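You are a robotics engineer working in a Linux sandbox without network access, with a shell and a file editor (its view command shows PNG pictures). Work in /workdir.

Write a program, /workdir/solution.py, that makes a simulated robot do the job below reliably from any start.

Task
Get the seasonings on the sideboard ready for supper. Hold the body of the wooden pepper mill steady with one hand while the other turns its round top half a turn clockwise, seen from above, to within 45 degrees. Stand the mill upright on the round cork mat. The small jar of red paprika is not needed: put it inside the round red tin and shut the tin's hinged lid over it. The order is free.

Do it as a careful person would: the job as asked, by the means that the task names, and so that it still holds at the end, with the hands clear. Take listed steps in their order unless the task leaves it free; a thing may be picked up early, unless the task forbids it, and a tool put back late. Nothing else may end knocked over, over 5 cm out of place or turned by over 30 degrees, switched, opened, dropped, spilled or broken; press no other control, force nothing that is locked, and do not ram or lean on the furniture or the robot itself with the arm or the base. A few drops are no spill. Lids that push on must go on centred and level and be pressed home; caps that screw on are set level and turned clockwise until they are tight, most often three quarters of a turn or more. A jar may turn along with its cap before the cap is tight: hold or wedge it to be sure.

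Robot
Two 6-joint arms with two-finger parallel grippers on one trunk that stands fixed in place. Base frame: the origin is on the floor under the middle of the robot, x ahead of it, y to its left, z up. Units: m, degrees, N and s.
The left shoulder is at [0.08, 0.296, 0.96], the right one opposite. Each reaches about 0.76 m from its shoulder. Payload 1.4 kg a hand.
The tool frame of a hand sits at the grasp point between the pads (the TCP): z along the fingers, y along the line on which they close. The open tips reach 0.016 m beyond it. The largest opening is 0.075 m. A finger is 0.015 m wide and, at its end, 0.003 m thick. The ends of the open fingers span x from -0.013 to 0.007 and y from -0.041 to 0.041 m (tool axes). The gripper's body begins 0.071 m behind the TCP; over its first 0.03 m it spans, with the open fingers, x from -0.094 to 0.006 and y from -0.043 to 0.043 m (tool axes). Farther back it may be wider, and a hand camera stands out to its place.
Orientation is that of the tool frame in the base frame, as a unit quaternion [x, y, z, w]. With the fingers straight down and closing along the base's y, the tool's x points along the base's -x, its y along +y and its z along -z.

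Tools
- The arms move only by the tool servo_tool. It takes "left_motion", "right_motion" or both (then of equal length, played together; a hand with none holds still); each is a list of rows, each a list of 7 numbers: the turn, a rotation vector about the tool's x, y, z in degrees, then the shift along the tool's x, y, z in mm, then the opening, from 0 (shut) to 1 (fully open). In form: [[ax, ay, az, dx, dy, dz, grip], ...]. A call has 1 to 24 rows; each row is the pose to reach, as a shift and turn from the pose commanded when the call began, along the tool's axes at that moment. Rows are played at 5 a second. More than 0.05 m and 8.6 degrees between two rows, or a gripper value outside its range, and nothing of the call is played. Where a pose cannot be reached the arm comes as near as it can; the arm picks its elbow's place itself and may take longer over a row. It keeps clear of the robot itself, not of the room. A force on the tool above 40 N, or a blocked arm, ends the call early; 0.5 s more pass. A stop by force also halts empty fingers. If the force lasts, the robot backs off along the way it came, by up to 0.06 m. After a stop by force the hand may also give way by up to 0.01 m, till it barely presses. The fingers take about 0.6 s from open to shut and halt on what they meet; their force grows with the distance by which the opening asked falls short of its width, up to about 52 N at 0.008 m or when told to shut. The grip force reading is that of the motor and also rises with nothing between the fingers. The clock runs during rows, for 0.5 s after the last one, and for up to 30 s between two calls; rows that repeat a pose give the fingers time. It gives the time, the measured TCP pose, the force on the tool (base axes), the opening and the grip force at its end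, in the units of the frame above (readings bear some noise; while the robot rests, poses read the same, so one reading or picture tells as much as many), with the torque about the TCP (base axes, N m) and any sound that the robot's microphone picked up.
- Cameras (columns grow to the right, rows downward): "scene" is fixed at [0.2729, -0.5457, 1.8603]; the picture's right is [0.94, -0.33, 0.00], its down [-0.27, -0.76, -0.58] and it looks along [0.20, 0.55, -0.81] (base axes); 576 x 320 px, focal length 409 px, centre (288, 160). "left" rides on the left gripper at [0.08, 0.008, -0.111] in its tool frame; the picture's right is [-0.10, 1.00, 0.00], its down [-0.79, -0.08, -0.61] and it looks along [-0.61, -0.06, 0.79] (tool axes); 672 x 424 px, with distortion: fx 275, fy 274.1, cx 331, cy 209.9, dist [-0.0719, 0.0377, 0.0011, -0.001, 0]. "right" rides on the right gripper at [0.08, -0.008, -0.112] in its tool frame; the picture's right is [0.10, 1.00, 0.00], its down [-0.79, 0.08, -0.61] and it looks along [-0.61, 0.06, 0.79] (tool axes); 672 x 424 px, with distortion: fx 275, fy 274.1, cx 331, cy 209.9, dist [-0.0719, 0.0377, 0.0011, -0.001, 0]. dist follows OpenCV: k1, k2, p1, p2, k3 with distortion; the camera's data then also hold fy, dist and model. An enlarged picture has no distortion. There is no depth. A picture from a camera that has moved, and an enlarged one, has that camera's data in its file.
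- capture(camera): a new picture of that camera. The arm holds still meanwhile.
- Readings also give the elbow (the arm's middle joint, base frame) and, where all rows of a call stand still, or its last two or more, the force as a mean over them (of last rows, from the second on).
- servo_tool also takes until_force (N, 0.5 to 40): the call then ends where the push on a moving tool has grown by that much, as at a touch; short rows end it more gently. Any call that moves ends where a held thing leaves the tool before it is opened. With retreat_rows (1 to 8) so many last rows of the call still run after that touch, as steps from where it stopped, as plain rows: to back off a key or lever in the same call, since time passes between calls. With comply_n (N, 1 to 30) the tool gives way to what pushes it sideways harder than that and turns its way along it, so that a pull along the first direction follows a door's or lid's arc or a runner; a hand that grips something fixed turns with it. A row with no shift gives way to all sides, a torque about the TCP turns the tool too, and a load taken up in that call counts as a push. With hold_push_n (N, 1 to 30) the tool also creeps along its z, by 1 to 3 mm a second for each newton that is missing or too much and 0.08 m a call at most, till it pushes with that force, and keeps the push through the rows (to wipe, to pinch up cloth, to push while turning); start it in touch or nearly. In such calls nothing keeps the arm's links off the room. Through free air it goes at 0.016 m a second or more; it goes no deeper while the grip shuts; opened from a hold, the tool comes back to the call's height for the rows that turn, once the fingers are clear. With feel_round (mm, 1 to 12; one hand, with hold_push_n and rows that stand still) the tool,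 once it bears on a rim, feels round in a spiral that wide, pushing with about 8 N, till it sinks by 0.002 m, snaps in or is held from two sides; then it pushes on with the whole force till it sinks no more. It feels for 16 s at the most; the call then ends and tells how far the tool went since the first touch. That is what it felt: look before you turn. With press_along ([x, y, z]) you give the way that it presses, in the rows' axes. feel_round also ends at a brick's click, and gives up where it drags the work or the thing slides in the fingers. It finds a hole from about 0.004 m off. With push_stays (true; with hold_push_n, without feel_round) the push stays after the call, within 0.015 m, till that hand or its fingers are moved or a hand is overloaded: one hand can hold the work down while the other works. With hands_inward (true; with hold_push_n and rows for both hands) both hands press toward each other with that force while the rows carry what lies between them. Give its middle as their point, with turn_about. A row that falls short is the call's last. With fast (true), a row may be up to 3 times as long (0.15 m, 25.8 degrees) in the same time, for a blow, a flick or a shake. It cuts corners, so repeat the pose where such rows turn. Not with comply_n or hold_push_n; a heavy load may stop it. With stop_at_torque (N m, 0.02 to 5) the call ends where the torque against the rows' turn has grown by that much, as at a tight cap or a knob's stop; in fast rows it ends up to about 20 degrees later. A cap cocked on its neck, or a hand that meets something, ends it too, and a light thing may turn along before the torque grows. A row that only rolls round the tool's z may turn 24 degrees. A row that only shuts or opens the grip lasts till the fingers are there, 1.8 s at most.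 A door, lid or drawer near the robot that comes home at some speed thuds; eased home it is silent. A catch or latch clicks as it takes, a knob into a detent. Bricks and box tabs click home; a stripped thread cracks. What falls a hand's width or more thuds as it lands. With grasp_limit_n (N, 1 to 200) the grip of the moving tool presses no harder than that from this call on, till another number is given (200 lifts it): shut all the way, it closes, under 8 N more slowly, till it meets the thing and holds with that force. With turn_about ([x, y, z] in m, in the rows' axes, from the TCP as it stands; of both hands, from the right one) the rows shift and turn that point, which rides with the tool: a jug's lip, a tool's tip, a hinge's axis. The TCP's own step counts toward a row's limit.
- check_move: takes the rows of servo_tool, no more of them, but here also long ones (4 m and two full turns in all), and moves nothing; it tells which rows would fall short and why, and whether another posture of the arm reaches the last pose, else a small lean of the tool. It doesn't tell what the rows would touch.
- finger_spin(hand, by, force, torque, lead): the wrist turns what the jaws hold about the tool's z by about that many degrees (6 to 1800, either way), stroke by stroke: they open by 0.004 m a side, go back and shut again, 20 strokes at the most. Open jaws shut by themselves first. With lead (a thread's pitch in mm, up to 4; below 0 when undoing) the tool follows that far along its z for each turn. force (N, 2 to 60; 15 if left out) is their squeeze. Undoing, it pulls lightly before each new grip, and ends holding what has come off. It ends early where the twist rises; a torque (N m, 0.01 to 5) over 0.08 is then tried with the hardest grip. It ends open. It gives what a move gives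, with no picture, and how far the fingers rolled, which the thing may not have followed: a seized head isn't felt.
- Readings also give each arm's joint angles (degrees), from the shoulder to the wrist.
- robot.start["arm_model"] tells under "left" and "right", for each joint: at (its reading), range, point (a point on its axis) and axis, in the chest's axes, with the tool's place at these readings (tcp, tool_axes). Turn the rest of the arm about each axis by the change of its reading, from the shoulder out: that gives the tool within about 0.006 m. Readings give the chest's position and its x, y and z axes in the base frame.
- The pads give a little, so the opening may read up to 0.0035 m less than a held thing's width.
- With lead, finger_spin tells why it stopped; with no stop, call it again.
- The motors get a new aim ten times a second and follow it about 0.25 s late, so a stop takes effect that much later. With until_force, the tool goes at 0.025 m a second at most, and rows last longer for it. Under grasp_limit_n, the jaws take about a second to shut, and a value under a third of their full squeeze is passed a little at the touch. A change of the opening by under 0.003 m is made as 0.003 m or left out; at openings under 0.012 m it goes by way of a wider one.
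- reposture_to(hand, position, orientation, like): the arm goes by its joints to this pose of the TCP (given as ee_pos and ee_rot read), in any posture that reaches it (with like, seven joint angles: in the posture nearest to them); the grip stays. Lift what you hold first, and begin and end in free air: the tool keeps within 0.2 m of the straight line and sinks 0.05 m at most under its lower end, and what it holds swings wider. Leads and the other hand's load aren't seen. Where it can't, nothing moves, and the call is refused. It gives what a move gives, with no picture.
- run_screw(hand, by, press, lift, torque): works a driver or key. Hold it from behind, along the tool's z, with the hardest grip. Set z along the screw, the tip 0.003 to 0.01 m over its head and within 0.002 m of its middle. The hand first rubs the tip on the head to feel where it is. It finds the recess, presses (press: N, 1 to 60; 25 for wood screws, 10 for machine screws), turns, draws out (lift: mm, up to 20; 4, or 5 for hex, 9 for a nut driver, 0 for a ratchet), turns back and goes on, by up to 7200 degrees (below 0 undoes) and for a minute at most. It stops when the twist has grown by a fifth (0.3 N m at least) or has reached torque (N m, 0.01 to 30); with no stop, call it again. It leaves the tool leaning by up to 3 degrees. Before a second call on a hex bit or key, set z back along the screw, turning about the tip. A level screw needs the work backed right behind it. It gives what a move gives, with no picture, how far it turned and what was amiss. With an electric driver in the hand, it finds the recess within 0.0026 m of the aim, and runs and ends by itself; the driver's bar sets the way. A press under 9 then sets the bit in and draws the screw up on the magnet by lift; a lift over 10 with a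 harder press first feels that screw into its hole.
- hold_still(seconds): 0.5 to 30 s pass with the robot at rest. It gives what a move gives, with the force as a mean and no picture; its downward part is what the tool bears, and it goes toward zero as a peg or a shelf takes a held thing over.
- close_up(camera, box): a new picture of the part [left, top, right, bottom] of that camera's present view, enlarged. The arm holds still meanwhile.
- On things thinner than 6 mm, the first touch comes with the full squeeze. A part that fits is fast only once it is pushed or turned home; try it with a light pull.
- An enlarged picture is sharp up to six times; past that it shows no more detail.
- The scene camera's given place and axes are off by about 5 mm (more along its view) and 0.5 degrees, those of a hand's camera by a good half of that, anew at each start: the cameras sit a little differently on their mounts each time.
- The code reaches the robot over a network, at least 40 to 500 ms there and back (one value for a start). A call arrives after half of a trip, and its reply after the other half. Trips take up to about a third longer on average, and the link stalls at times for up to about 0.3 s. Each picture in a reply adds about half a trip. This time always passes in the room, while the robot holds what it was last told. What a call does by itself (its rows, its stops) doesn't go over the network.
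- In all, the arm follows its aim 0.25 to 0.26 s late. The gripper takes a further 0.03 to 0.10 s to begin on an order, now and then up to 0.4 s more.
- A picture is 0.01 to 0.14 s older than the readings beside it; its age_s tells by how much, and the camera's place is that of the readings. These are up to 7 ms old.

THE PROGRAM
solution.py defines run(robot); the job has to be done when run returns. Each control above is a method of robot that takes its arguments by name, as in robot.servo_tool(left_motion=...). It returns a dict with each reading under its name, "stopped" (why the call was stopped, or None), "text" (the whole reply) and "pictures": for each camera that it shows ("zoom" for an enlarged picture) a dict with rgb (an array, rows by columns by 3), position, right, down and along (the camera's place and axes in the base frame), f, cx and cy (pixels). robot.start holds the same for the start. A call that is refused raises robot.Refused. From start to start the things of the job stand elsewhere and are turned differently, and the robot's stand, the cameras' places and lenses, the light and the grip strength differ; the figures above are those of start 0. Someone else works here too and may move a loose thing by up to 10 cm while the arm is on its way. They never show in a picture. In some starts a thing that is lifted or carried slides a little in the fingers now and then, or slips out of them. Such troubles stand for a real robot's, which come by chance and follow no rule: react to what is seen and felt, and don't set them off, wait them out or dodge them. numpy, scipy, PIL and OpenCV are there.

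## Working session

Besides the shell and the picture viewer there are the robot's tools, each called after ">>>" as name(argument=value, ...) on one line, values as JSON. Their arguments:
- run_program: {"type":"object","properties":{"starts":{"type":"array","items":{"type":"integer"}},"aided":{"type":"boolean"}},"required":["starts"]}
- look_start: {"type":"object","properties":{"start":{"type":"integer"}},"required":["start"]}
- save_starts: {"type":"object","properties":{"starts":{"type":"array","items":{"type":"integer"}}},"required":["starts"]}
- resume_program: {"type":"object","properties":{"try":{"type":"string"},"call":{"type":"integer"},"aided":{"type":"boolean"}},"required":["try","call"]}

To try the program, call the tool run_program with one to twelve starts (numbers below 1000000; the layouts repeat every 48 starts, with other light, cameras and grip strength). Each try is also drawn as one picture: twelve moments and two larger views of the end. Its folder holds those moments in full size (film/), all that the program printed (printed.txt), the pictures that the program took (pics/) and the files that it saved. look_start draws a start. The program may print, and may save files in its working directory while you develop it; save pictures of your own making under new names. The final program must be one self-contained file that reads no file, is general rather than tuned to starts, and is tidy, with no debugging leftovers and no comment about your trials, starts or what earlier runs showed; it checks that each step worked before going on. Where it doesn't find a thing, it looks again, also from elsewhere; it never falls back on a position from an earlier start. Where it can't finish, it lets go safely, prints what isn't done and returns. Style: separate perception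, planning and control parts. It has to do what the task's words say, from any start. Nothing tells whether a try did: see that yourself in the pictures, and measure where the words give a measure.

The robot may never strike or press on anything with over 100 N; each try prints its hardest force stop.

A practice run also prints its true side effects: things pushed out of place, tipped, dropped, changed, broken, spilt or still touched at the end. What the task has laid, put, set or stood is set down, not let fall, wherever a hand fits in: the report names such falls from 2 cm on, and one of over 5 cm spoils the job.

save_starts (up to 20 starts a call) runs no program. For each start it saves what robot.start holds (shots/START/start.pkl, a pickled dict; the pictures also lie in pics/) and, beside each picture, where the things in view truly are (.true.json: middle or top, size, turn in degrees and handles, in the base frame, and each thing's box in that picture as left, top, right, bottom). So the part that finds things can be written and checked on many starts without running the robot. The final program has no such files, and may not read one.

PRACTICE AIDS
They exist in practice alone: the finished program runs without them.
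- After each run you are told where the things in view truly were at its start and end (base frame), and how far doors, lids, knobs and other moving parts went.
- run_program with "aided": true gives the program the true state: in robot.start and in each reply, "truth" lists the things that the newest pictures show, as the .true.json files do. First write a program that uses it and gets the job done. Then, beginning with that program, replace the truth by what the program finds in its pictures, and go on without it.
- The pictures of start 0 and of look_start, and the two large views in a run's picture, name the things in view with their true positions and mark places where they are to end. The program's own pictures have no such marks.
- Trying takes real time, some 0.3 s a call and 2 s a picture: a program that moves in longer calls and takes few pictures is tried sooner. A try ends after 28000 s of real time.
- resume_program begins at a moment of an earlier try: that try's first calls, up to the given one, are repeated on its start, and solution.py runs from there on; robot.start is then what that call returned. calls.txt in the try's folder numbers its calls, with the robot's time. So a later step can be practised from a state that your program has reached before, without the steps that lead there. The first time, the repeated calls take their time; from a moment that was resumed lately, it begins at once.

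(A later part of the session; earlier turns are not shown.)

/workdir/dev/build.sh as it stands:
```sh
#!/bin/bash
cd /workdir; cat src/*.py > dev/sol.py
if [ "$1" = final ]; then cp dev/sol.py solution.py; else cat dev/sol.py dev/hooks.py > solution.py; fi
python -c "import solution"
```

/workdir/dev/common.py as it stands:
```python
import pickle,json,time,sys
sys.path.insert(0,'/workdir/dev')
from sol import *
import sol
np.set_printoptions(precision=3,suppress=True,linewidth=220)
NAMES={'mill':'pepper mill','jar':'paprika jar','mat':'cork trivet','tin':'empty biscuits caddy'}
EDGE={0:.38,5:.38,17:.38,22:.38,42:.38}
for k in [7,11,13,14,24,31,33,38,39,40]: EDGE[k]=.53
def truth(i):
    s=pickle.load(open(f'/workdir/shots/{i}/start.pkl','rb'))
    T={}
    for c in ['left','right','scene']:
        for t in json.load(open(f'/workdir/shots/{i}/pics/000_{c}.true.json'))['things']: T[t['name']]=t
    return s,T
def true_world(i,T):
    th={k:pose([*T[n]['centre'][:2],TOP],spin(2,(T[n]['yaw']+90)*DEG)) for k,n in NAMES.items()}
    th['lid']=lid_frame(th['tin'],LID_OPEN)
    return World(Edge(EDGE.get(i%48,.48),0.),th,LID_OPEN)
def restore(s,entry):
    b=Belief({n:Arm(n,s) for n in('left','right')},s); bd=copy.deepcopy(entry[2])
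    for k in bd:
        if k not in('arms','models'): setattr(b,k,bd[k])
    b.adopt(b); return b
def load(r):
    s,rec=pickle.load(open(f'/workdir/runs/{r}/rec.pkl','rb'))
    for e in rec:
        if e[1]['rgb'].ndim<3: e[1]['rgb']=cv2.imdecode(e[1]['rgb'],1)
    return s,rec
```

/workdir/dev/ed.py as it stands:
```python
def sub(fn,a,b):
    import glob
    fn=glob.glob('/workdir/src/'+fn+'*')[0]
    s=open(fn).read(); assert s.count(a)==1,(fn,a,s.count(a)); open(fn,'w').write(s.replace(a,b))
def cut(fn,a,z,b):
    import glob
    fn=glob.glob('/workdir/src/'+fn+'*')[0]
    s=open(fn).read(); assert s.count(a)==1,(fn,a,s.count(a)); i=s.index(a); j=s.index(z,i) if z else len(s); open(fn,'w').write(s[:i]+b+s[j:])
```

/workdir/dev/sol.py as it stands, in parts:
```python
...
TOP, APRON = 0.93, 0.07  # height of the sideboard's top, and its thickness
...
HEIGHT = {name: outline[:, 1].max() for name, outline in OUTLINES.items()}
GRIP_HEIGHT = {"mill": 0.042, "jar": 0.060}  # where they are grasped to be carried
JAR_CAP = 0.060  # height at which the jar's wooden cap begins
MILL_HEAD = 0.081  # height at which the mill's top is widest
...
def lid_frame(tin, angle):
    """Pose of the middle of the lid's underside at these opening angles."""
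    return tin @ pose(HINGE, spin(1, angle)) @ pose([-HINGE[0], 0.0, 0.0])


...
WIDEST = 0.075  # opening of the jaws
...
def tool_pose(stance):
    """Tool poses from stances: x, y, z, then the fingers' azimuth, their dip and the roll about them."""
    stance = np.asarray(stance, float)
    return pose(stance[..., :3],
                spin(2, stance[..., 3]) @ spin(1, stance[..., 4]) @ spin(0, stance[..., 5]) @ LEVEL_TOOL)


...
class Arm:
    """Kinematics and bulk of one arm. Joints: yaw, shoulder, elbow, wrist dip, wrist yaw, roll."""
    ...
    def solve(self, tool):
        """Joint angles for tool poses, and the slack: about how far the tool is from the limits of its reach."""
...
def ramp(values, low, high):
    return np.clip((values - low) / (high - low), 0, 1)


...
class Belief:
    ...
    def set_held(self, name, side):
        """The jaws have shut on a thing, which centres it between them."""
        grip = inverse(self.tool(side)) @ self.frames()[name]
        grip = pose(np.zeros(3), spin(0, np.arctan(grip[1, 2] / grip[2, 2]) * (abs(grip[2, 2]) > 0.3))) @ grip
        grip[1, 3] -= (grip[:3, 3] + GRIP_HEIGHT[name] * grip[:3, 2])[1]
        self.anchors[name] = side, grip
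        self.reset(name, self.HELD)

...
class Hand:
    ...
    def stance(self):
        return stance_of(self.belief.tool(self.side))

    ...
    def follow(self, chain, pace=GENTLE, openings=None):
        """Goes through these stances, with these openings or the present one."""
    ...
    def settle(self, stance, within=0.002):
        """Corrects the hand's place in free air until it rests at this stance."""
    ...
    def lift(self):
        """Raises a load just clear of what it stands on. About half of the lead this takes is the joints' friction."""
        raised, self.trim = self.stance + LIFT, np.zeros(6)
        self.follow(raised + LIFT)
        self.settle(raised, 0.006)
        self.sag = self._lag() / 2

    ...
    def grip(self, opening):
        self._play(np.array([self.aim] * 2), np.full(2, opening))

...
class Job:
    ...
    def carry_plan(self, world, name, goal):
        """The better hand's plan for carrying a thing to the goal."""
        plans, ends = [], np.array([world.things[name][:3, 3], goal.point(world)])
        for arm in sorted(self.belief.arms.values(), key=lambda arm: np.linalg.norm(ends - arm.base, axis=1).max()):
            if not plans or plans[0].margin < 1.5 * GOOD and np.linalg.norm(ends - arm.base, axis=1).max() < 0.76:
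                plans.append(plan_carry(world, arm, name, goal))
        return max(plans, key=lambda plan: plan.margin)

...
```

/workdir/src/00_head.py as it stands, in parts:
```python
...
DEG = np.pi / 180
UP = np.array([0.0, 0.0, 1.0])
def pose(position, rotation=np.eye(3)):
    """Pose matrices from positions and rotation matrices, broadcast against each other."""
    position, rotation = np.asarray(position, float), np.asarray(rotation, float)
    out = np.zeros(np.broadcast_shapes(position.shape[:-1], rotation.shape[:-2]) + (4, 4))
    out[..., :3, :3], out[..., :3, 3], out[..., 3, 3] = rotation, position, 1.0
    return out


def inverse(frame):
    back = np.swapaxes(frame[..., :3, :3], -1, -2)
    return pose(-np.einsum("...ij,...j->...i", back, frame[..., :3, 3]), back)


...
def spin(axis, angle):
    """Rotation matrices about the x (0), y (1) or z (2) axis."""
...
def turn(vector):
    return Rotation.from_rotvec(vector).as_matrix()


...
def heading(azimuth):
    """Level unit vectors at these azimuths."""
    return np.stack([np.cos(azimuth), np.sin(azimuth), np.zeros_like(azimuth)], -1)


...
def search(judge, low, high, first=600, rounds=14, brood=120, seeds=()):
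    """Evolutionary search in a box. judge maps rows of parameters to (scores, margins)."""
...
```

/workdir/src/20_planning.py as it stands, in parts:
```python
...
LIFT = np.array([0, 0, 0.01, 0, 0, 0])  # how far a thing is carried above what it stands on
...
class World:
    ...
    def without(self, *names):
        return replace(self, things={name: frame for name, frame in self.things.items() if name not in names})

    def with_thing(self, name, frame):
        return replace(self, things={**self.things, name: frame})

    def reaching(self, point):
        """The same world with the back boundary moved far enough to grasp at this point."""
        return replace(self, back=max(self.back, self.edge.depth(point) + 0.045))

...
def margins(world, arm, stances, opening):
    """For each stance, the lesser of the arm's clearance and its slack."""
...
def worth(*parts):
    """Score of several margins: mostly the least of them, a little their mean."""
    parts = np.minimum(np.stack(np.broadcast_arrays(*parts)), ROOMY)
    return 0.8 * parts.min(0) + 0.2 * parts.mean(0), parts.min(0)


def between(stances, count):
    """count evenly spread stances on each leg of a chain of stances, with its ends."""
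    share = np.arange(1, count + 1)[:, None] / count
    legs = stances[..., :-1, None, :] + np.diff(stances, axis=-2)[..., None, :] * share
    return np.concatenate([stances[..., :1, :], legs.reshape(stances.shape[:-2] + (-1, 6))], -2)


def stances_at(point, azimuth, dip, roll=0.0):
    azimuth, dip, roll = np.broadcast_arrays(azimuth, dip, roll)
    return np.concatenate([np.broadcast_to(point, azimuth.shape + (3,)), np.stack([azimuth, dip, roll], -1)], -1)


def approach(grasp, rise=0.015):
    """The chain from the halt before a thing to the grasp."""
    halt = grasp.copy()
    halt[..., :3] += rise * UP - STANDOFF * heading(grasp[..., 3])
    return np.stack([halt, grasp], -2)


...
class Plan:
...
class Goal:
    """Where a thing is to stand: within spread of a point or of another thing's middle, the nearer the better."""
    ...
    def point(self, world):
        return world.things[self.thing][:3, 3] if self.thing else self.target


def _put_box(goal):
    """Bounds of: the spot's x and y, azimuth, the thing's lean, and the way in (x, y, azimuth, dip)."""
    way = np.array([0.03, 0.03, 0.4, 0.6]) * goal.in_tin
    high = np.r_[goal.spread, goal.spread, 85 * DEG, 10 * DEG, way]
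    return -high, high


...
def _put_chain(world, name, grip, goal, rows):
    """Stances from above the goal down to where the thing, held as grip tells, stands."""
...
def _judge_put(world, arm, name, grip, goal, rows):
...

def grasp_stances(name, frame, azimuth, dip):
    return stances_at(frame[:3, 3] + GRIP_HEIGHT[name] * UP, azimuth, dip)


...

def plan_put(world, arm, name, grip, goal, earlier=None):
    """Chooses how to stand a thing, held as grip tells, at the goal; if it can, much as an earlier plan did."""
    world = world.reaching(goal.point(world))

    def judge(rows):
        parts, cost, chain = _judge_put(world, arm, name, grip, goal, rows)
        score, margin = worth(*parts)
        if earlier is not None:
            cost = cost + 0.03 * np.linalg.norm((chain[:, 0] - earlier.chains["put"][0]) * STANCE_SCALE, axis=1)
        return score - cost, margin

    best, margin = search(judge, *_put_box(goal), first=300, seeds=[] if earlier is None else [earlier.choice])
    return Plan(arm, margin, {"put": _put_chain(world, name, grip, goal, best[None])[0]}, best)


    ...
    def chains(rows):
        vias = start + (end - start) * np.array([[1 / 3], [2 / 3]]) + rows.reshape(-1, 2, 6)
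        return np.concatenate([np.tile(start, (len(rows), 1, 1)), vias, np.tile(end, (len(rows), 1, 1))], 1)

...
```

```bash
cd /workdir; export OMP_NUM_THREADS=1 OPENBLAS_NUM_THREADS=1; cp -r src src_ctx3; cat > /tmp/e.py <<'E'
import sys; sys.path.insert(0,'/workdir/dev')
from ed import *
sub('05','''GRIP_HEIGHT = {"mill": 0.042, "jar": 0.060}  # where they are grasped to be carried
''','''GRIP_HEIGHTS = {"mill": (0.042, 0.085), "jar": (0.060, 0.068)}  # where they are best grasped, and at the highest
''')
sub('10','''        grip = pose(np.zeros(3), spin(0, np.arctan(grip[1, 2] / grip[2, 2]) * (abs(grip[2, 2]) > 0.3))) @ grip
        grip[1, 3] -= (grip[:3, 3] + GRIP_HEIGHT[name] * grip[:3, 2])[1]
        self.anchors[name] = side, grip
''','''        squaring = turn(np.cross(grip[:3, 2], grip[:3, 2] * [1, 0, 1]))
        self.anchors[name] = side, pose(grip[:3, 3] * [1, 0, 1], squaring @ grip[:3, :3])
''')
cut('20','def grasp_stances','def plan_put','''def raised(stance, by=1.0):
    """The stance that lifts a thing clear; a little back as well, so that it takes no more reach."""
    return stance + by * (LIFT - np.insert(0.003 * heading(stance[..., 3]), [3] * 3, 0, -1))


def plan_carry(world, arm, name, goal):
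    """Chooses a grasp with which the thing can be both picked up and stood at the goal.

    A far thing may be taken higher up and by the fingers' tips, as the flatter hand then reaches farther.
    """
    frame = world.things[name]
    world = world.reaching(frame[:3, 3]).reaching(goal.point(world))
    way = frame[:2, 3] - arm.base[:2]
    facing, far = np.arctan2(way[1], way[0]), ramp(np.linalg.norm(way), 0.65, 0.72)
    usual, highest = GRIP_HEIGHTS[name]

    def grasps(rows):
        azimuth, dip, higher, short = rows[:, :4].T
        points = frame[:3, 3] + (usual + higher[:, None]) * UP - short[:, None] * heading(azimuth)
        return stances_at(points, azimuth, dip)

    def judge(rows):
        grasp = grasps(rows)
        path = np.concatenate([between(approach(grasp), 3), raised(grasp, 2)[:, None]], 1)
        parts, cost, _ = _judge_put(world, arm, name, inverse(tool_pose(grasp)) @ frame, goal, rows[:, 4:])
        score, margin = worth(margins(world.without(name), arm, path, WIDEST).min(1), *parts)
        cost += 0.002 * abs(rows[:, 0] - facing) + 0.001 * abs(rows[:, 0] - rows[:, 6]) + rows[:, 2:4] @ [0.1, 0.35]
        return score - cost, margin

    low, high = _put_box(goal)
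    best, margin = search(judge, np.r_[facing - 70 * DEG, (20 - 15 * far) * DEG, 0, 0, low],
                          np.r_[facing + 70 * DEG, 55 * DEG, far * (highest - usual), far * 0.012, high], rounds=20)
    grasp = grasps(best[None])[0]
    put = _put_chain(world, name, inverse(tool_pose(grasp)) @ frame, goal, best[None, 4:])[0]
    return Plan(arm, margin, {"pick": approach(grasp), "put": put}, best[4:])


''')
sub('30','''        raised, self.trim = self.stance + LIFT, np.zeros(6)
        self.follow(raised + LIFT)
        self.settle(raised, 0.006)
''','''        start, self.trim = self.stance, np.zeros(6)
        self.follow(raised(start, 2))
        self.settle(raised(start), 0.006)
''')
sub('40','''np.linalg.norm(ends - arm.base, axis=1).max() < 0.76:''','''np.linalg.norm(ends - arm.base, axis=1).max() < 0.78:''')
E
python /tmp/e.py; dev/build.sh; cat > dev/study5.py <<'E'
from common import *
s,T=truth(11); w0=true_world(11,T).without('jar'); w0.things['lid']=lid_frame(w0.things['tin'],0.); A=Arm('left',s)
for x,y in [(.66,.0),(.69,0),(.718,0),(.74,0),(.76,0),(.77,0),(.798,.048)]:
    w=w0.with_thing('mill',pose([x,y,TOP])); t=time.time()
    p=plan_carry(w,A,'mill',Goal(np.array([.59,.0,TOP]))); g=p.chains['pick'][1]
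    print(x,y,'dist %.3f margin %.1f'%(np.hypot(x-A.base[0],y-A.base[1]),p.margin*1e3),'h %.0f short %.1f az %.0f dip %.0f'%((g[2]-TOP)*1e3,np.hypot(g[0]-x,g[1]-y)*1e3,g[3]/DEG,g[4]/DEG),'slack %.1f'%(A.solve(tool_pose(g))[1]*1e3),(A.solve(tool_pose(g))[0]/DEG).round(),'%.1fs'%(time.time()-t))
E
cd dev; python study5.py
```

```text
0.66 0.0 dist 0.671 margin 20.0 h 51 short 0.2 az -26 dip 30 slack 19.4 [-27.  54.  45.  21.   0.  -0.] 1.9s
0.69 0 dist 0.698 margin 20.0 h 71 short 3.1 az -20 dip 21 slack 18.8 [-27.  55.  45.  12.   7.  -3.] 1.3s
0.718 0 dist 0.723 margin 19.4 h 85 short 11.1 az -24 dip 15 slack 17.6 [-25.  57.  44.   5.   0.  -0.] 1.4s
0.74 0 dist 0.743 margin 9.0 h 85 short 6.3 az -24 dip 11 slack 6.3 [-24.  65.  32.   4.   0.  -0.] 1.3s
0.76 0 dist 0.762 margin 1.0 h 85 short 7.9 az -23 dip 8 slack -2.0 [-23.  75.  14.   8.   0.  -0.] 1.7s
0.77 0 dist 0.771 margin -7.0 h 77 short 1.1 az -23 dip 5 slack -10.0 [-23.  78.  14.   4.  -0.   0.] 1.4s
0.798 0.048 dist 0.780 margin -7.0 h 77 short 10.2 az -19 dip 5 slack -10.0 [-19.  78.  14.   4.   0.  -0.] 1.0s
```

```bash
cd /workdir; export OMP_NUM_THREADS=1 OPENBLAS_NUM_THREADS=1; cat > /tmp/e.py <<'E'
import sys; sys.path.insert(0,'/workdir/dev')
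from ed import *
sub('20','''    facing, far = np.arctan2(way[1], way[0]), ramp(np.linalg.norm(way), 0.65, 0.72)
''','''    facing, far = np.arctan2(way[1], way[0]), ramp(np.linalg.norm(way), 0.67, 0.72)
    shortest = 0.013 * ramp(np.linalg.norm(way), 0.70, 0.76)
''')
sub('20','''far * (highest - usual), far * 0.012, high], rounds=20)
''','''far * (highest - usual), shortest, high], rounds=20,
                          seeds=[np.r_[facing, (30 - 20 * far) * DEG, far * (highest - usual), shortest, 0, 0, facing, 0 * low[3:]]])
''')
sub('20','rows[:, 2:4] @ [0.1, 0.35]','rows[:, 2:4] @ [0.1, 0.2]')
E
python /tmp/e.py; dev/build.sh; cd dev; python study5.py
```

```text
0.66 0.0 dist 0.671 margin 16.7 h 42 short 0.0 az -26 dip 32 slack 15.5 [-27.  56.  42.  24.   0.  -0.] 1.9s
0.69 0 dist 0.698 margin 16.6 h 66 short 0.0 az -20 dip 22 slack 15.1 [-27.  57.  42.  14.   6.  -2.] 1.5s
0.718 0 dist 0.723 margin 16.6 h 85 short 4.3 az -25 dip 14 slack 14.6 [-24.  59.  41.   5.  -0.   0.] 1.9s
0.74 0 dist 0.743 margin 10.3 h 85 short 9.4 az -24 dip 11 slack 7.7 [-24.  64.  34.   4.  -0.   0.] 1.7s
0.76 0 dist 0.762 margin 3.7 h 85 short 12.9 az -23 dip 9 slack 0.7 [-23.  72.  20.   7.   0.  -0.] 1.8s
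0.77 0 dist 0.771 margin -1.2 h 85 short 13.0 az -23 dip 7 slack -4.2 [-23.  76.  14.   7.   0.  -0.] 1.6s
0.798 0.048 dist 0.780 margin -6.2 h 85 short 13.0 az -19 dip 5 slack -9.2 [-19.  77.  14.   5.   0.  -0.] 1.5s
```

>>> run_program(starts=[147,155,175,177,150,151,152,153,154,157,160,164])

```text
start 147: the program ran to its end; ended at 342 s after 169 calls; force stops 0; side effects: none; picture: runs/020_start147/film.png
truly, at the start (base frame, m): pepper mill middle [0.672, -0.042, 0.963], turned -103.0 degrees; pepper mill top middle [0.672, -0.042, 1.013], turned to -0.0 degrees (shut 0.0, open 360.0); cork trivet middle [0.578, 0.389, 0.937], turned 135.0 degrees; paprika jar middle [0.554, -0.045, 0.967], turned 36.0 degrees; empty biscuits caddy middle [0.549, -0.272, 0.98], turned -152.0 degrees; empty biscuits caddy lid middle [0.594, -0.358, 1.101], turned to 105.0 degrees (shut 0.0, open 105.0); radio volume dial middle [0.765, 0.452, 1.045], turned to 0.0 degrees (shut 0.0, open 140.0)
truly, at the end (base frame, m): pepper mill middle [0.575, 0.392, 0.977], turned -130.0 degrees; pepper mill top middle [0.575, 0.392, 1.027], turned to 152.2 degrees (shut 0.0, open 360.0); cork trivet middle [0.578, 0.389, 0.937], turned 135.0 degrees; empty biscuits caddy middle [0.549, -0.272, 0.98], turned -152.0 degrees; empty biscuits caddy lid middle [0.549, -0.271, 1.036], turned to -0.0 degrees (shut 0.0, open 105.0); wine cooler dial middle [0.515, 0.407, 0.812], turned to 70.0 degrees (shut 0.0, open 140.0); radio volume dial middle [0.765, 0.452, 1.045], turned to 0.0 degrees (shut 0.0, open 140.0); flared glass vase middle [0.751, -0.184, 1.03], turned -98.0 degrees
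truly, parts that move: pepper mill top turns from 0 (shut) to 360 (open) degrees: -0 at the start, -2.1 to 152.2 on the way, 152.2 at the end; empty biscuits caddy lid turns from 0 (shut) to 105 (open) degrees: 105 at the start, -0 to 105 on the way, -0 at the end; radio volume dial turns from 0 (shut) to 140 (open) degrees: 0 at the start, 0 to 0 on the way, 0 at the end; wine cooler dial turns from 0 (shut) to 140 (open) degrees: 70 at the start, 70 to 70 on the way, 70 at the end; floor heating dial turns from 0 (shut) to 140 (open) degrees: 0 at the start, 0 to 0 on the way, 0 at the end
turn_top: the mill is not where it was
Done.

start 155: the program ran to its end; ended at 417 s after 198 calls; force stops 0; side effects: none; picture: runs/020_start155/film.png
truly, at the start (base frame, m): pepper mill middle [0.708, 0.08, 0.963], turned 170.0 degrees; pepper mill top middle [0.708, 0.08, 1.013], turned to 0.0 degrees (shut 0.0, open 360.0); cork trivet middle [0.615, 0.454, 0.937], turned -14.0 degrees; paprika jar middle [0.63, -0.103, 0.967], turned 60.0 degrees; empty biscuits caddy middle [0.633, -0.228, 0.98], turned 94.0 degrees; empty biscuits caddy lid middle [0.536, -0.236, 1.101], turned to 105.0 degrees (shut 0.0, open 105.0); wine cooler dial middle [0.565, 0.507, 0.812], turned to 70.0 degrees (shut 0.0, open 140.0)
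truly, at the end (base frame, m): pepper mill middle [0.615, 0.453, 0.977], turned 153.0 degrees; pepper mill top middle [0.615, 0.453, 1.027], turned to 176.1 degrees (shut 0.0, open 360.0); cork trivet middle [0.615, 0.454, 0.937], turned -14.0 degrees; paprika jar middle [0.642, -0.228, 0.973], turned 85.0 degrees; empty biscuits caddy middle [0.633, -0.231, 0.98], turned 94.0 degrees; empty biscuits caddy lid middle [0.633, -0.231, 1.036], turned to -0.0 degrees (shut 0.0, open 105.0); wine cooler dial middle [0.565, 0.507, 0.812], turned to 70.0 degrees (shut 0.0, open 140.0); bunch of twigs middle [0.818, 0.219, 1.172], turned -89.0 degrees
truly, parts that move: pepper mill top turns from 0 (shut) to 360 (open) degrees: 0 at the start, 0 to 176.1 on the way, 176.1 at the end; empty biscuits caddy lid turns from 0 (shut) to 105 (open) degrees: 105 at the start, -0 to 105 on the way, -0 at the end; wine cooler dial turns from 0 (shut) to 140 (open) degrees: 70 at the start, 70 to 70 on the way, 70 at the end; radio volume dial turns from 0 (shut) to 140 (open) degrees: 0 at the start, 0 to 0 on the way, 0 at the end
stow_jar: there is too little room to carry the jar
turn_top: the mill is not where it was
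stow_jar: the right hand has no clear way
Done.

start 175: the program ran to its end; ended at 265 s after 165 calls; force stops 0; side effects: none; picture: runs/020_start175/film.png
truly, at the start (base frame, m): pepper mill middle [0.718, -0.008, 0.963], turned 30.0 degrees; pepper mill top middle [0.718, -0.008, 1.013], turned to -0.0 degrees (shut 0.0, open 360.0); cork trivet middle [0.615, 0.315, 0.937], turned -26.0 degrees; paprika jar middle [0.627, 0.012, 0.967], turned -4.0 degrees; empty biscuits caddy middle [0.612, -0.28, 0.98], turned -24.0 degrees; empty biscuits caddy lid middle [0.651, -0.191, 1.101], turned to 105.0 degrees (shut 0.0, open 105.0); flared glass vase middle [0.8, -0.14, 1.03], turned -90.0 degrees
truly, at the end (base frame, m): pepper mill middle [0.612, 0.316, 0.977], turned 32.0 degrees; pepper mill top middle [0.612, 0.316, 1.027], turned to 175.6 degrees (shut 0.0, open 360.0); cork trivet middle [0.615, 0.315, 0.937], turned -26.0 degrees; empty biscuits caddy middle [0.671, -0.304, 0.98], turned -4.0 degrees; empty biscuits caddy lid middle [0.671, -0.304, 1.036], turned to -0.0 degrees (shut 0.0, open 105.0); wine cooler dial middle [0.565, 0.457, 0.812], turned to 70.0 degrees (shut 0.0, open 140.0); flared glass vase middle [0.8, -0.14, 1.03], turned -90.0 degrees; radio volume dial middle [0.815, 0.502, 1.045], turned to 0.0 degrees (shut 0.0, open 140.0)
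truly, parts that move: pepper mill top turns from 0 (shut) to 360 (open) degrees: -0 at the start, -0 to 175.6 on the way, 175.6 at the end; empty biscuits caddy lid turns from 0 (shut) to 105 (open) degrees: 105 at the start, -0 to 105 on the way, -0 at the end; radio volume dial turns from 0 (shut) to 140 (open) degrees: 0 at the start, 0 to 0 on the way, 0 at the end; wine cooler dial turns from 0 (shut) to 140 (open) degrees: 70 at the start, 70 to 70 on the way, 70 at the end
Done.

start 177: the program ran to its end; ended at 289 s after 168 calls; force stops 0; side effects: none; picture: runs/020_start177/film.png
truly, at the start (base frame, m): pepper mill middle [0.709, 0.039, 0.963], turned -76.0 degrees; pepper mill top middle [0.709, 0.039, 1.013], turned to 0.0 degrees (shut 0.0, open 360.0); cork trivet middle [0.639, 0.285, 0.937], turned -157.0 degrees; paprika jar middle [0.629, 0.042, 0.967], turned 48.0 degrees; empty biscuits caddy middle [0.606, -0.15, 0.98], turned 166.0 degrees; empty biscuits caddy lid middle [0.583, -0.244, 1.101], turned to 105.0 degrees (shut 0.0, open 105.0); wine cooler dial middle [0.565, 0.507, 0.812], turned to 70.0 degrees (shut 0.0, open 140.0)
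truly, at the end (base frame, m): pepper mill middle [0.635, 0.282, 0.977], turned -76.0 degrees; pepper mill top middle [0.635, 0.282, 1.027], turned to 168.6 degrees (shut 0.0, open 360.0); cork trivet middle [0.639, 0.285, 0.937], turned -157.0 degrees; empty biscuits caddy middle [0.604, -0.152, 0.98], turned 168.0 degrees; empty biscuits caddy lid middle [0.604, -0.152, 1.036], turned to -0.0 degrees (shut 0.0, open 105.0); wine cooler dial middle [0.565, 0.507, 0.812], turned to 70.0 degrees (shut 0.0, open 140.0); bunch of twigs middle [0.818, 0.219, 1.172], turned -89.0 degrees; radio volume dial middle [0.815, 0.552, 1.045], turned to 0.0 degrees (shut 0.0, open 140.0)
truly, parts that move: pepper mill top turns from 0 (shut) to 360 (open) degrees: 0 at the start, -0.9 to 168.6 on the way, 168.6 at the end; empty biscuits caddy lid turns from 0 (shut) to 105 (open) degrees: 105 at the start, -0 to 105 on the way, -0 at the end; wine cooler dial turns from 0 (shut) to 140 (open) degrees: 70 at the start, 70 to 70 on the way, 70 at the end; radio volume dial turns from 0 (shut) to 140 (open) degrees: 0 at the start, 0 to 0 on the way, 0 at the end
Done.

start 150: the program ran to its end; ended at 273 s after 134 calls; force stops 0; side effects: none; picture: runs/020_start150/film.png
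truly, at the start (base frame, m): pepper mill middle [0.553, 0.112, 0.963], turned -71.0 degrees; pepper mill top middle [0.553, 0.112, 1.013], turned to -0.0 degrees (shut 0.0, open 360.0); cork trivet middle [0.599, 0.279, 0.937], turned 177.0 degrees; paprika jar middle [0.538, -0.017, 0.967], turned 53.0 degrees; empty biscuits caddy middle [0.55, -0.293, 0.98], turned -26.0 degrees; empty biscuits caddy lid middle [0.592, -0.205, 1.101], turned to 105.0 degrees (shut 0.0, open 105.0); wine cooler dial middle [0.515, 0.457, 0.812], turned to 70.0 degrees (shut 0.0, open 140.0)
truly, at the end (base frame, m): pepper mill middle [0.601, 0.276, 0.977], turned -67.0 degrees; pepper mill top middle [0.601, 0.276, 1.027], turned to 173.5 degrees (shut 0.0, open 360.0); cork trivet middle [0.599, 0.279, 0.937], turned 177.0 degrees; paprika jar middle [0.578, -0.313, 0.973], turned 54.0 degrees; empty biscuits caddy middle [0.573, -0.313, 0.98], turned -19.0 degrees; empty biscuits caddy lid middle [0.573, -0.314, 1.036], turned to -0.0 degrees (shut 0.0, open 105.0); wine cooler dial middle [0.515, 0.457, 0.812], turned to 70.0 degrees (shut 0.0, open 140.0); radio volume dial middle [0.765, 0.502, 1.045], turned to 0.0 degrees (shut 0.0, open 140.0); flared glass vase middle [0.75, -0.14, 1.03], turned -90.0 degrees
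truly, parts that move: pepper mill top turns from 0 (shut) to 360 (open) degrees: -0 at the start, -0.4 to 173.5 on the way, 173.5 at the end; empty biscuits caddy lid turns from 0 (shut) to 105 (open) degrees: 105 at the start, -0 to 105 on the way, -0 at the end; wine cooler dial turns from 0 (shut) to 140 (open) degrees: 70 at the start, 70 to 70 on the way, 70 at the end; radio volume dial turns from 0 (shut) to 140 (open) degrees: 0 at the start, 0 to 0 on the way, 0 at the end
Done.

start 151: the program ran to its end; ended at 289 s after 151 calls; force stops 0; side effects: none; picture: runs/020_start151/film.png
truly, at the start (base frame, m): pepper mill middle [0.621, 0.121, 0.963], turned -44.0 degrees; pepper mill top middle [0.621, 0.121, 1.013], turned to -0.0 degrees (shut 0.0, open 360.0); cork trivet middle [0.635, 0.483, 0.937], turned 14.0 degrees; paprika jar middle [0.685, -0.063, 0.967], turned 17.0 degrees; empty biscuits caddy middle [0.594, -0.235, 0.98], turned 109.0 degrees; empty biscuits caddy lid middle [0.502, -0.267, 1.101], turned to 105.0 degrees (shut 0.0, open 105.0); wine cooler dial middle [0.565, 0.507, 0.812], turned to 70.0 degrees (shut 0.0, open 140.0)
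truly, at the end (base frame, m): pepper mill middle [0.632, 0.481, 0.977], turned -44.0 degrees; pepper mill top middle [0.632, 0.481, 1.027], turned to 175.5 degrees (shut 0.0, open 360.0); cork trivet middle [0.635, 0.483, 0.937], turned 14.0 degrees; empty biscuits caddy middle [0.593, -0.235, 0.98], turned 111.0 degrees; empty biscuits caddy lid middle [0.593, -0.235, 1.036], turned to -0.0 degrees (shut 0.0, open 105.0); wine cooler dial middle [0.565, 0.507, 0.812], turned to 70.0 degrees (shut 0.0, open 140.0); bunch of twigs middle [0.818, 0.219, 1.172], turned -89.0 degrees; radio volume dial middle [0.815, 0.552, 1.045], turned to 0.0 degrees (shut 0.0, open 140.0)
truly, parts that move: pepper mill top turns from 0 (shut) to 360 (open) degrees: -0 at the start, -0 to 175.5 on the way, 175.5 at the end; empty biscuits caddy lid turns from 0 (shut) to 105 (open) degrees: 105 at the start, -0 to 105 on the way, -0 at the end; wine cooler dial turns from 0 (shut) to 140 (open) degrees: 70 at the start, 70 to 70 on the way, 70 at the end; radio volume dial turns from 0 (shut) to 140 (open) degrees: 0 at the start, 0 to 0 on the way, 0 at the end
Done.

start 152: the program ran to its end; ended at 266 s after 154 calls; force stops 0; side effects: none; picture: runs/020_start152/film.png
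truly, at the start (base frame, m): pepper mill middle [0.643, 0.115, 0.963], turned -38.0 degrees; pepper mill top middle [0.643, 0.115, 1.013], turned to -0.0 degrees (shut 0.0, open 360.0); cork trivet middle [0.587, 0.296, 0.937], turned -179.0 degrees; paprika jar middle [0.611, -0.022, 0.967], turned 10.0 degrees; empty biscuits caddy middle [0.535, -0.253, 0.98], turned 90.0 degrees; empty biscuits caddy lid middle [0.438, -0.254, 1.101], turned to 105.0 degrees (shut 0.0, open 105.0); wine cooler dial middle [0.515, 0.457, 0.812], turned to 70.0 degrees (shut 0.0, open 140.0); radio volume dial middle [0.765, 0.502, 1.045], turned to 0.0 degrees (shut 0.0, open 140.0)
truly, at the end (base frame, m): pepper mill middle [0.584, 0.294, 0.977], turned -38.0 degrees; pepper mill top middle [0.584, 0.294, 1.027], turned to 174.1 degrees (shut 0.0, open 360.0); cork trivet middle [0.587, 0.296, 0.937], turned -179.0 degrees; empty biscuits caddy middle [0.534, -0.253, 0.98], turned 89.0 degrees; empty biscuits caddy lid middle [0.535, -0.253, 1.036], turned to -0.0 degrees (shut 0.0, open 105.0); wine cooler dial middle [0.515, 0.457, 0.812], turned to 70.0 degrees (shut 0.0, open 140.0); flared glass vase middle [0.75, -0.14, 1.03], turned -90.0 degrees; radio volume dial middle [0.765, 0.502, 1.045], turned to 0.0 degrees (shut 0.0, open 140.0)
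truly, parts that move: pepper mill top turns from 0 (shut) to 360 (open) degrees: -0 at the start, -0.1 to 174.1 on the way, 174.1 at the end; empty biscuits caddy lid turns from 0 (shut) to 105 (open) degrees: 105 at the start, -0 to 105 on the way, -0 at the end; wine cooler dial turns from 0 (shut) to 140 (open) degrees: 70 at the start, 70 to 70 on the way, 70 at the end; radio volume dial turns from 0 (shut) to 140 (open) degrees: 0 at the start, 0 to 0 on the way, 0 at the end
Done.

start 153: the program ran to its end; ended at 255 s after 157 calls; force stops 0; side effects: none; picture: runs/020_start153/film.png
truly, at the start (base frame, m): pepper mill middle [0.675, 0.14, 0.963], turned 16.0 degrees; pepper mill top middle [0.675, 0.14, 1.013], turned to -0.0 degrees (shut 0.0, open 360.0); cork trivet middle [0.583, 0.361, 0.937], turned 146.0 degrees; paprika jar middle [0.593, 0.039, 0.967], turned -180.0 degrees; empty biscuits caddy middle [0.579, -0.225, 0.98], turned 14.0 degrees; empty biscuits caddy lid middle [0.556, -0.13, 1.101], turned to 105.0 degrees (shut 0.0, open 105.0); wine cooler dial middle [0.515, 0.407, 0.812], turned to 70.0 degrees (shut 0.0, open 140.0)
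truly, at the end (base frame, m): pepper mill middle [0.58, 0.359, 0.977], turned 16.0 degrees; pepper mill top middle [0.58, 0.359, 1.027], turned to 170.0 degrees (shut 0.0, open 360.0); cork trivet middle [0.583, 0.361, 0.937], turned 146.0 degrees; empty biscuits caddy middle [0.579, -0.225, 0.98], turned 14.0 degrees; empty biscuits caddy lid middle [0.579, -0.226, 1.036], turned to -0.0 degrees (shut 0.0, open 105.0); wine cooler dial middle [0.515, 0.407, 0.812], turned to 70.0 degrees (shut 0.0, open 140.0); flared glass vase middle [0.75, -0.19, 1.03], turned -90.0 degrees; radio volume dial middle [0.765, 0.452, 1.045], turned to 0.0 degrees (shut 0.0, open 140.0)
truly, parts that move: pepper mill top turns from 0 (shut) to 360 (open) degrees: -0 at the start, -0 to 170 on the way, 170 at the end; empty biscuits caddy lid turns from 0 (shut) to 105 (open) degrees: 105 at the start, -0 to 105 on the way, -0 at the end; wine cooler dial turns from 0 (shut) to 140 (open) degrees: 70 at the start, 70 to 70 on the way, 70 at the end; radio volume dial turns from 0 (shut) to 140 (open) degrees: 0 at the start, 0 to 0 on the way, 0 at the end
Done.

start 154: the program ran to its end; ended at 305 s after 161 calls; force stops 0; side effects: none; picture: runs/020_start154/film.png
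truly, at the start (base frame, m): pepper mill middle [0.648, 0.096, 0.963], turned 114.0 degrees; pepper mill top middle [0.648, 0.096, 1.013], turned to -0.0 degrees (shut 0.0, open 360.0); cork trivet middle [0.611, 0.375, 0.937], turned 86.0 degrees; paprika jar middle [0.577, 0.132, 0.967], turned -5.0 degrees; empty biscuits caddy middle [0.565, -0.16, 0.98], turned -160.0 degrees; empty biscuits caddy lid middle [0.598, -0.251, 1.101], turned to 105.0 degrees (shut 0.0, open 105.0); wine cooler dial middle [0.515, 0.557, 0.812], turned to 70.0 degrees (shut 0.0, open 140.0); wire bottle carrier middle [0.82, 0.275, 1.104], turned -90.0 degrees
truly, at the end (base frame, m): pepper mill middle [0.607, 0.373, 0.977], turned 115.0 degrees; pepper mill top middle [0.607, 0.373, 1.027], turned to 174.0 degrees (shut 0.0, open 360.0); cork trivet middle [0.611, 0.375, 0.937], turned 86.0 degrees; empty biscuits caddy middle [0.565, -0.16, 0.98], turned -160.0 degrees; empty biscuits caddy lid middle [0.565, -0.159, 1.036], turned to -0.0 degrees (shut 0.0, open 105.0); wine cooler dial middle [0.515, 0.557, 0.812], turned to 70.0 degrees (shut 0.0, open 140.0); bunch of twigs middle [0.768, 0.269, 1.172], turned -89.0 degrees
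truly, parts that move: pepper mill top turns from 0 (shut) to 360 (open) degrees: -0 at the start, -0 to 174 on the way, 174 at the end; empty biscuits caddy lid turns from 0 (shut) to 105 (open) degrees: 105 at the start, -0 to 105 on the way, -0 at the end; wine cooler dial turns from 0 (shut) to 140 (open) degrees: 70 at the start, 70 to 70 on the way, 70 at the end; radio volume dial turns from 0 (shut) to 140 (open) degrees: 0 at the start, 0 to 0 on the way, 0 at the end
Done.

start 157: the program ran to its end; ended at 319 s after 165 calls; force stops 0; side effects: none; picture: runs/020_start157/film.png
truly, at the start (base frame, m): pepper mill middle [0.706, 0.183, 0.963], turned 176.0 degrees; pepper mill top middle [0.706, 0.183, 1.013], turned to -0.0 degrees (shut 0.0, open 360.0); cork trivet middle [0.607, 0.413, 0.937], turned -178.0 degrees; paprika jar middle [0.578, -0.102, 0.967], turned 177.0 degrees; empty biscuits caddy middle [0.618, -0.308, 0.98], turned -19.0 degrees; empty biscuits caddy lid middle [0.65, -0.216, 1.101], turned to 105.0 degrees (shut 0.0, open 105.0); wine cooler dial middle [0.565, 0.457, 0.812], turned to 70.0 degrees (shut 0.0, open 140.0); flared glass vase middle [0.8, -0.14, 1.03], turned -90.0 degrees
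truly, at the end (base frame, m): pepper mill middle [0.602, 0.411, 0.977], turned 177.0 degrees; pepper mill top middle [0.602, 0.411, 1.027], turned to 172.1 degrees (shut 0.0, open 360.0); cork trivet middle [0.607, 0.413, 0.937], turned -178.0 degrees; empty biscuits caddy middle [0.618, -0.308, 0.98], turned -19.0 degrees; empty biscuits caddy lid middle [0.618, -0.309, 1.036], turned to -0.0 degrees (shut 0.0, open 105.0); wine cooler dial middle [0.565, 0.457, 0.812], turned to 70.0 degrees (shut 0.0, open 140.0); radio volume dial middle [0.815, 0.502, 1.045], turned to 0.0 degrees (shut 0.0, open 140.0); flared glass vase middle [0.8, -0.14, 1.03], turned -90.0 degrees
truly, parts that move: pepper mill top turns from 0 (shut) to 360 (open) degrees: -0 at the start, -0.3 to 172.1 on the way, 172.1 at the end; empty biscuits caddy lid turns from 0 (shut) to 105 (open) degrees: 105 at the start, -0 to 105 on the way, -0 at the end; wine cooler dial turns from 0 (shut) to 140 (open) degrees: 70 at the start, 70 to 70 on the way, 70 at the end; radio volume dial turns from 0 (shut) to 140 (open) degrees: 0 at the start, 0 to 0 on the way, 0 at the end
Done.

start 160: the program ran to its end; ended at 317 s after 157 calls; force stops 0; side effects: none; picture: runs/020_start160/film.png
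truly, at the start (base frame, m): pepper mill middle [0.683, 0.207, 0.963], turned 175.0 degrees; pepper mill top middle [0.683, 0.207, 1.013], turned to -0.0 degrees (shut 0.0, open 360.0); cork trivet middle [0.57, 0.438, 0.937], turned -52.0 degrees; paprika jar middle [0.502, 0.102, 0.967], turned 136.0 degrees; empty biscuits caddy middle [0.579, -0.164, 0.98], turned 173.0 degrees; empty biscuits caddy lid middle [0.568, -0.261, 1.101], turned to 105.0 degrees (shut 0.0, open 105.0); wine cooler dial middle [0.515, 0.507, 0.812], turned to 70.0 degrees (shut 0.0, open 140.0); flared glass vase middle [0.75, -0.09, 1.03], turned -90.0 degrees
truly, at the end (base frame, m): pepper mill middle [0.569, 0.437, 0.977], turned 176.0 degrees; pepper mill top middle [0.569, 0.437, 1.027], turned to 175.2 degrees (shut 0.0, open 360.0); cork trivet middle [0.57, 0.438, 0.937], turned -52.0 degrees; empty biscuits caddy middle [0.579, -0.164, 0.98], turned 174.0 degrees; empty biscuits caddy lid middle [0.579, -0.163, 1.036], turned to -0.0 degrees (shut 0.0, open 105.0); wine cooler dial middle [0.515, 0.507, 0.812], turned to 70.0 degrees (shut 0.0, open 140.0); bunch of twigs middle [0.768, 0.219, 1.172], turned -89.0 degrees
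truly, parts that move: pepper mill top turns from 0 (shut) to 360 (open) degrees: -0 at the start, -0 to 175.2 on the way, 175.2 at the end; empty biscuits caddy lid turns from 0 (shut) to 105 (open) degrees: 105 at the start, -0 to 105 on the way, -0 at the end; wine cooler dial turns from 0 (shut) to 140 (open) degrees: 70 at the start, 70 to 70 on the way, 70 at the end; radio volume dial turns from 0 (shut) to 140 (open) degrees: 0 at the start, 0 to 0 on the way, 0 at the end
Done.

start 164: the program ran to its end; ended at 297 s after 161 calls; force stops 0; side effects: none; picture: runs/020_start164/film.png
truly, at the start (base frame, m): pepper mill middle [0.651, 0.057, 0.963], turned 87.0 degrees; pepper mill top middle [0.651, 0.057, 1.013], turned to -0.0 degrees (shut 0.0, open 360.0); cork trivet middle [0.583, 0.454, 0.937], turned -154.0 degrees; paprika jar middle [0.573, 0.133, 0.967], turned 171.0 degrees; empty biscuits caddy middle [0.551, -0.149, 0.98], turned 163.0 degrees; empty biscuits caddy lid middle [0.522, -0.242, 1.101], turned to 105.0 degrees (shut 0.0, open 105.0); wine cooler dial middle [0.515, 0.507, 0.812], turned to 70.0 degrees (shut 0.0, open 140.0); flared glass vase middle [0.75, -0.09, 1.03], turned -90.0 degrees; wire bottle carrier middle [0.82, 0.225, 1.104], turned -90.0 degrees
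truly, at the end (base frame, m): pepper mill middle [0.584, 0.452, 0.977], turned 78.0 degrees; pepper mill top middle [0.584, 0.452, 1.027], turned to 168.9 degrees (shut 0.0, open 360.0); cork trivet middle [0.583, 0.454, 0.937], turned -154.0 degrees; empty biscuits caddy middle [0.605, -0.201, 0.98], turned 142.0 degrees; empty biscuits caddy lid middle [0.606, -0.2, 1.036], turned to -0.0 degrees (shut 0.0, open 105.0); wine cooler dial middle [0.515, 0.507, 0.812], turned to 70.0 degrees (shut 0.0, open 140.0); bunch of twigs middle [0.768, 0.219, 1.172], turned -89.0 degrees
truly, parts that move: pepper mill top turns from 0 (shut) to 360 (open) degrees: -0 at the start, -0 to 168.9 on the way, 168.9 at the end; empty biscuits caddy lid turns from 0 (shut) to 105 (open) degrees: 105 at the start, -0 to 105 on the way, -0 at the end; wine cooler dial turns from 0 (shut) to 140 (open) degrees: 70 at the start, 70 to 70 on the way, 70 at the end; radio volume dial turns from 0 (shut) to 140 (open) degrees: 0 at the start, 0 to 0 on the way, 0 at the end
Done.
```

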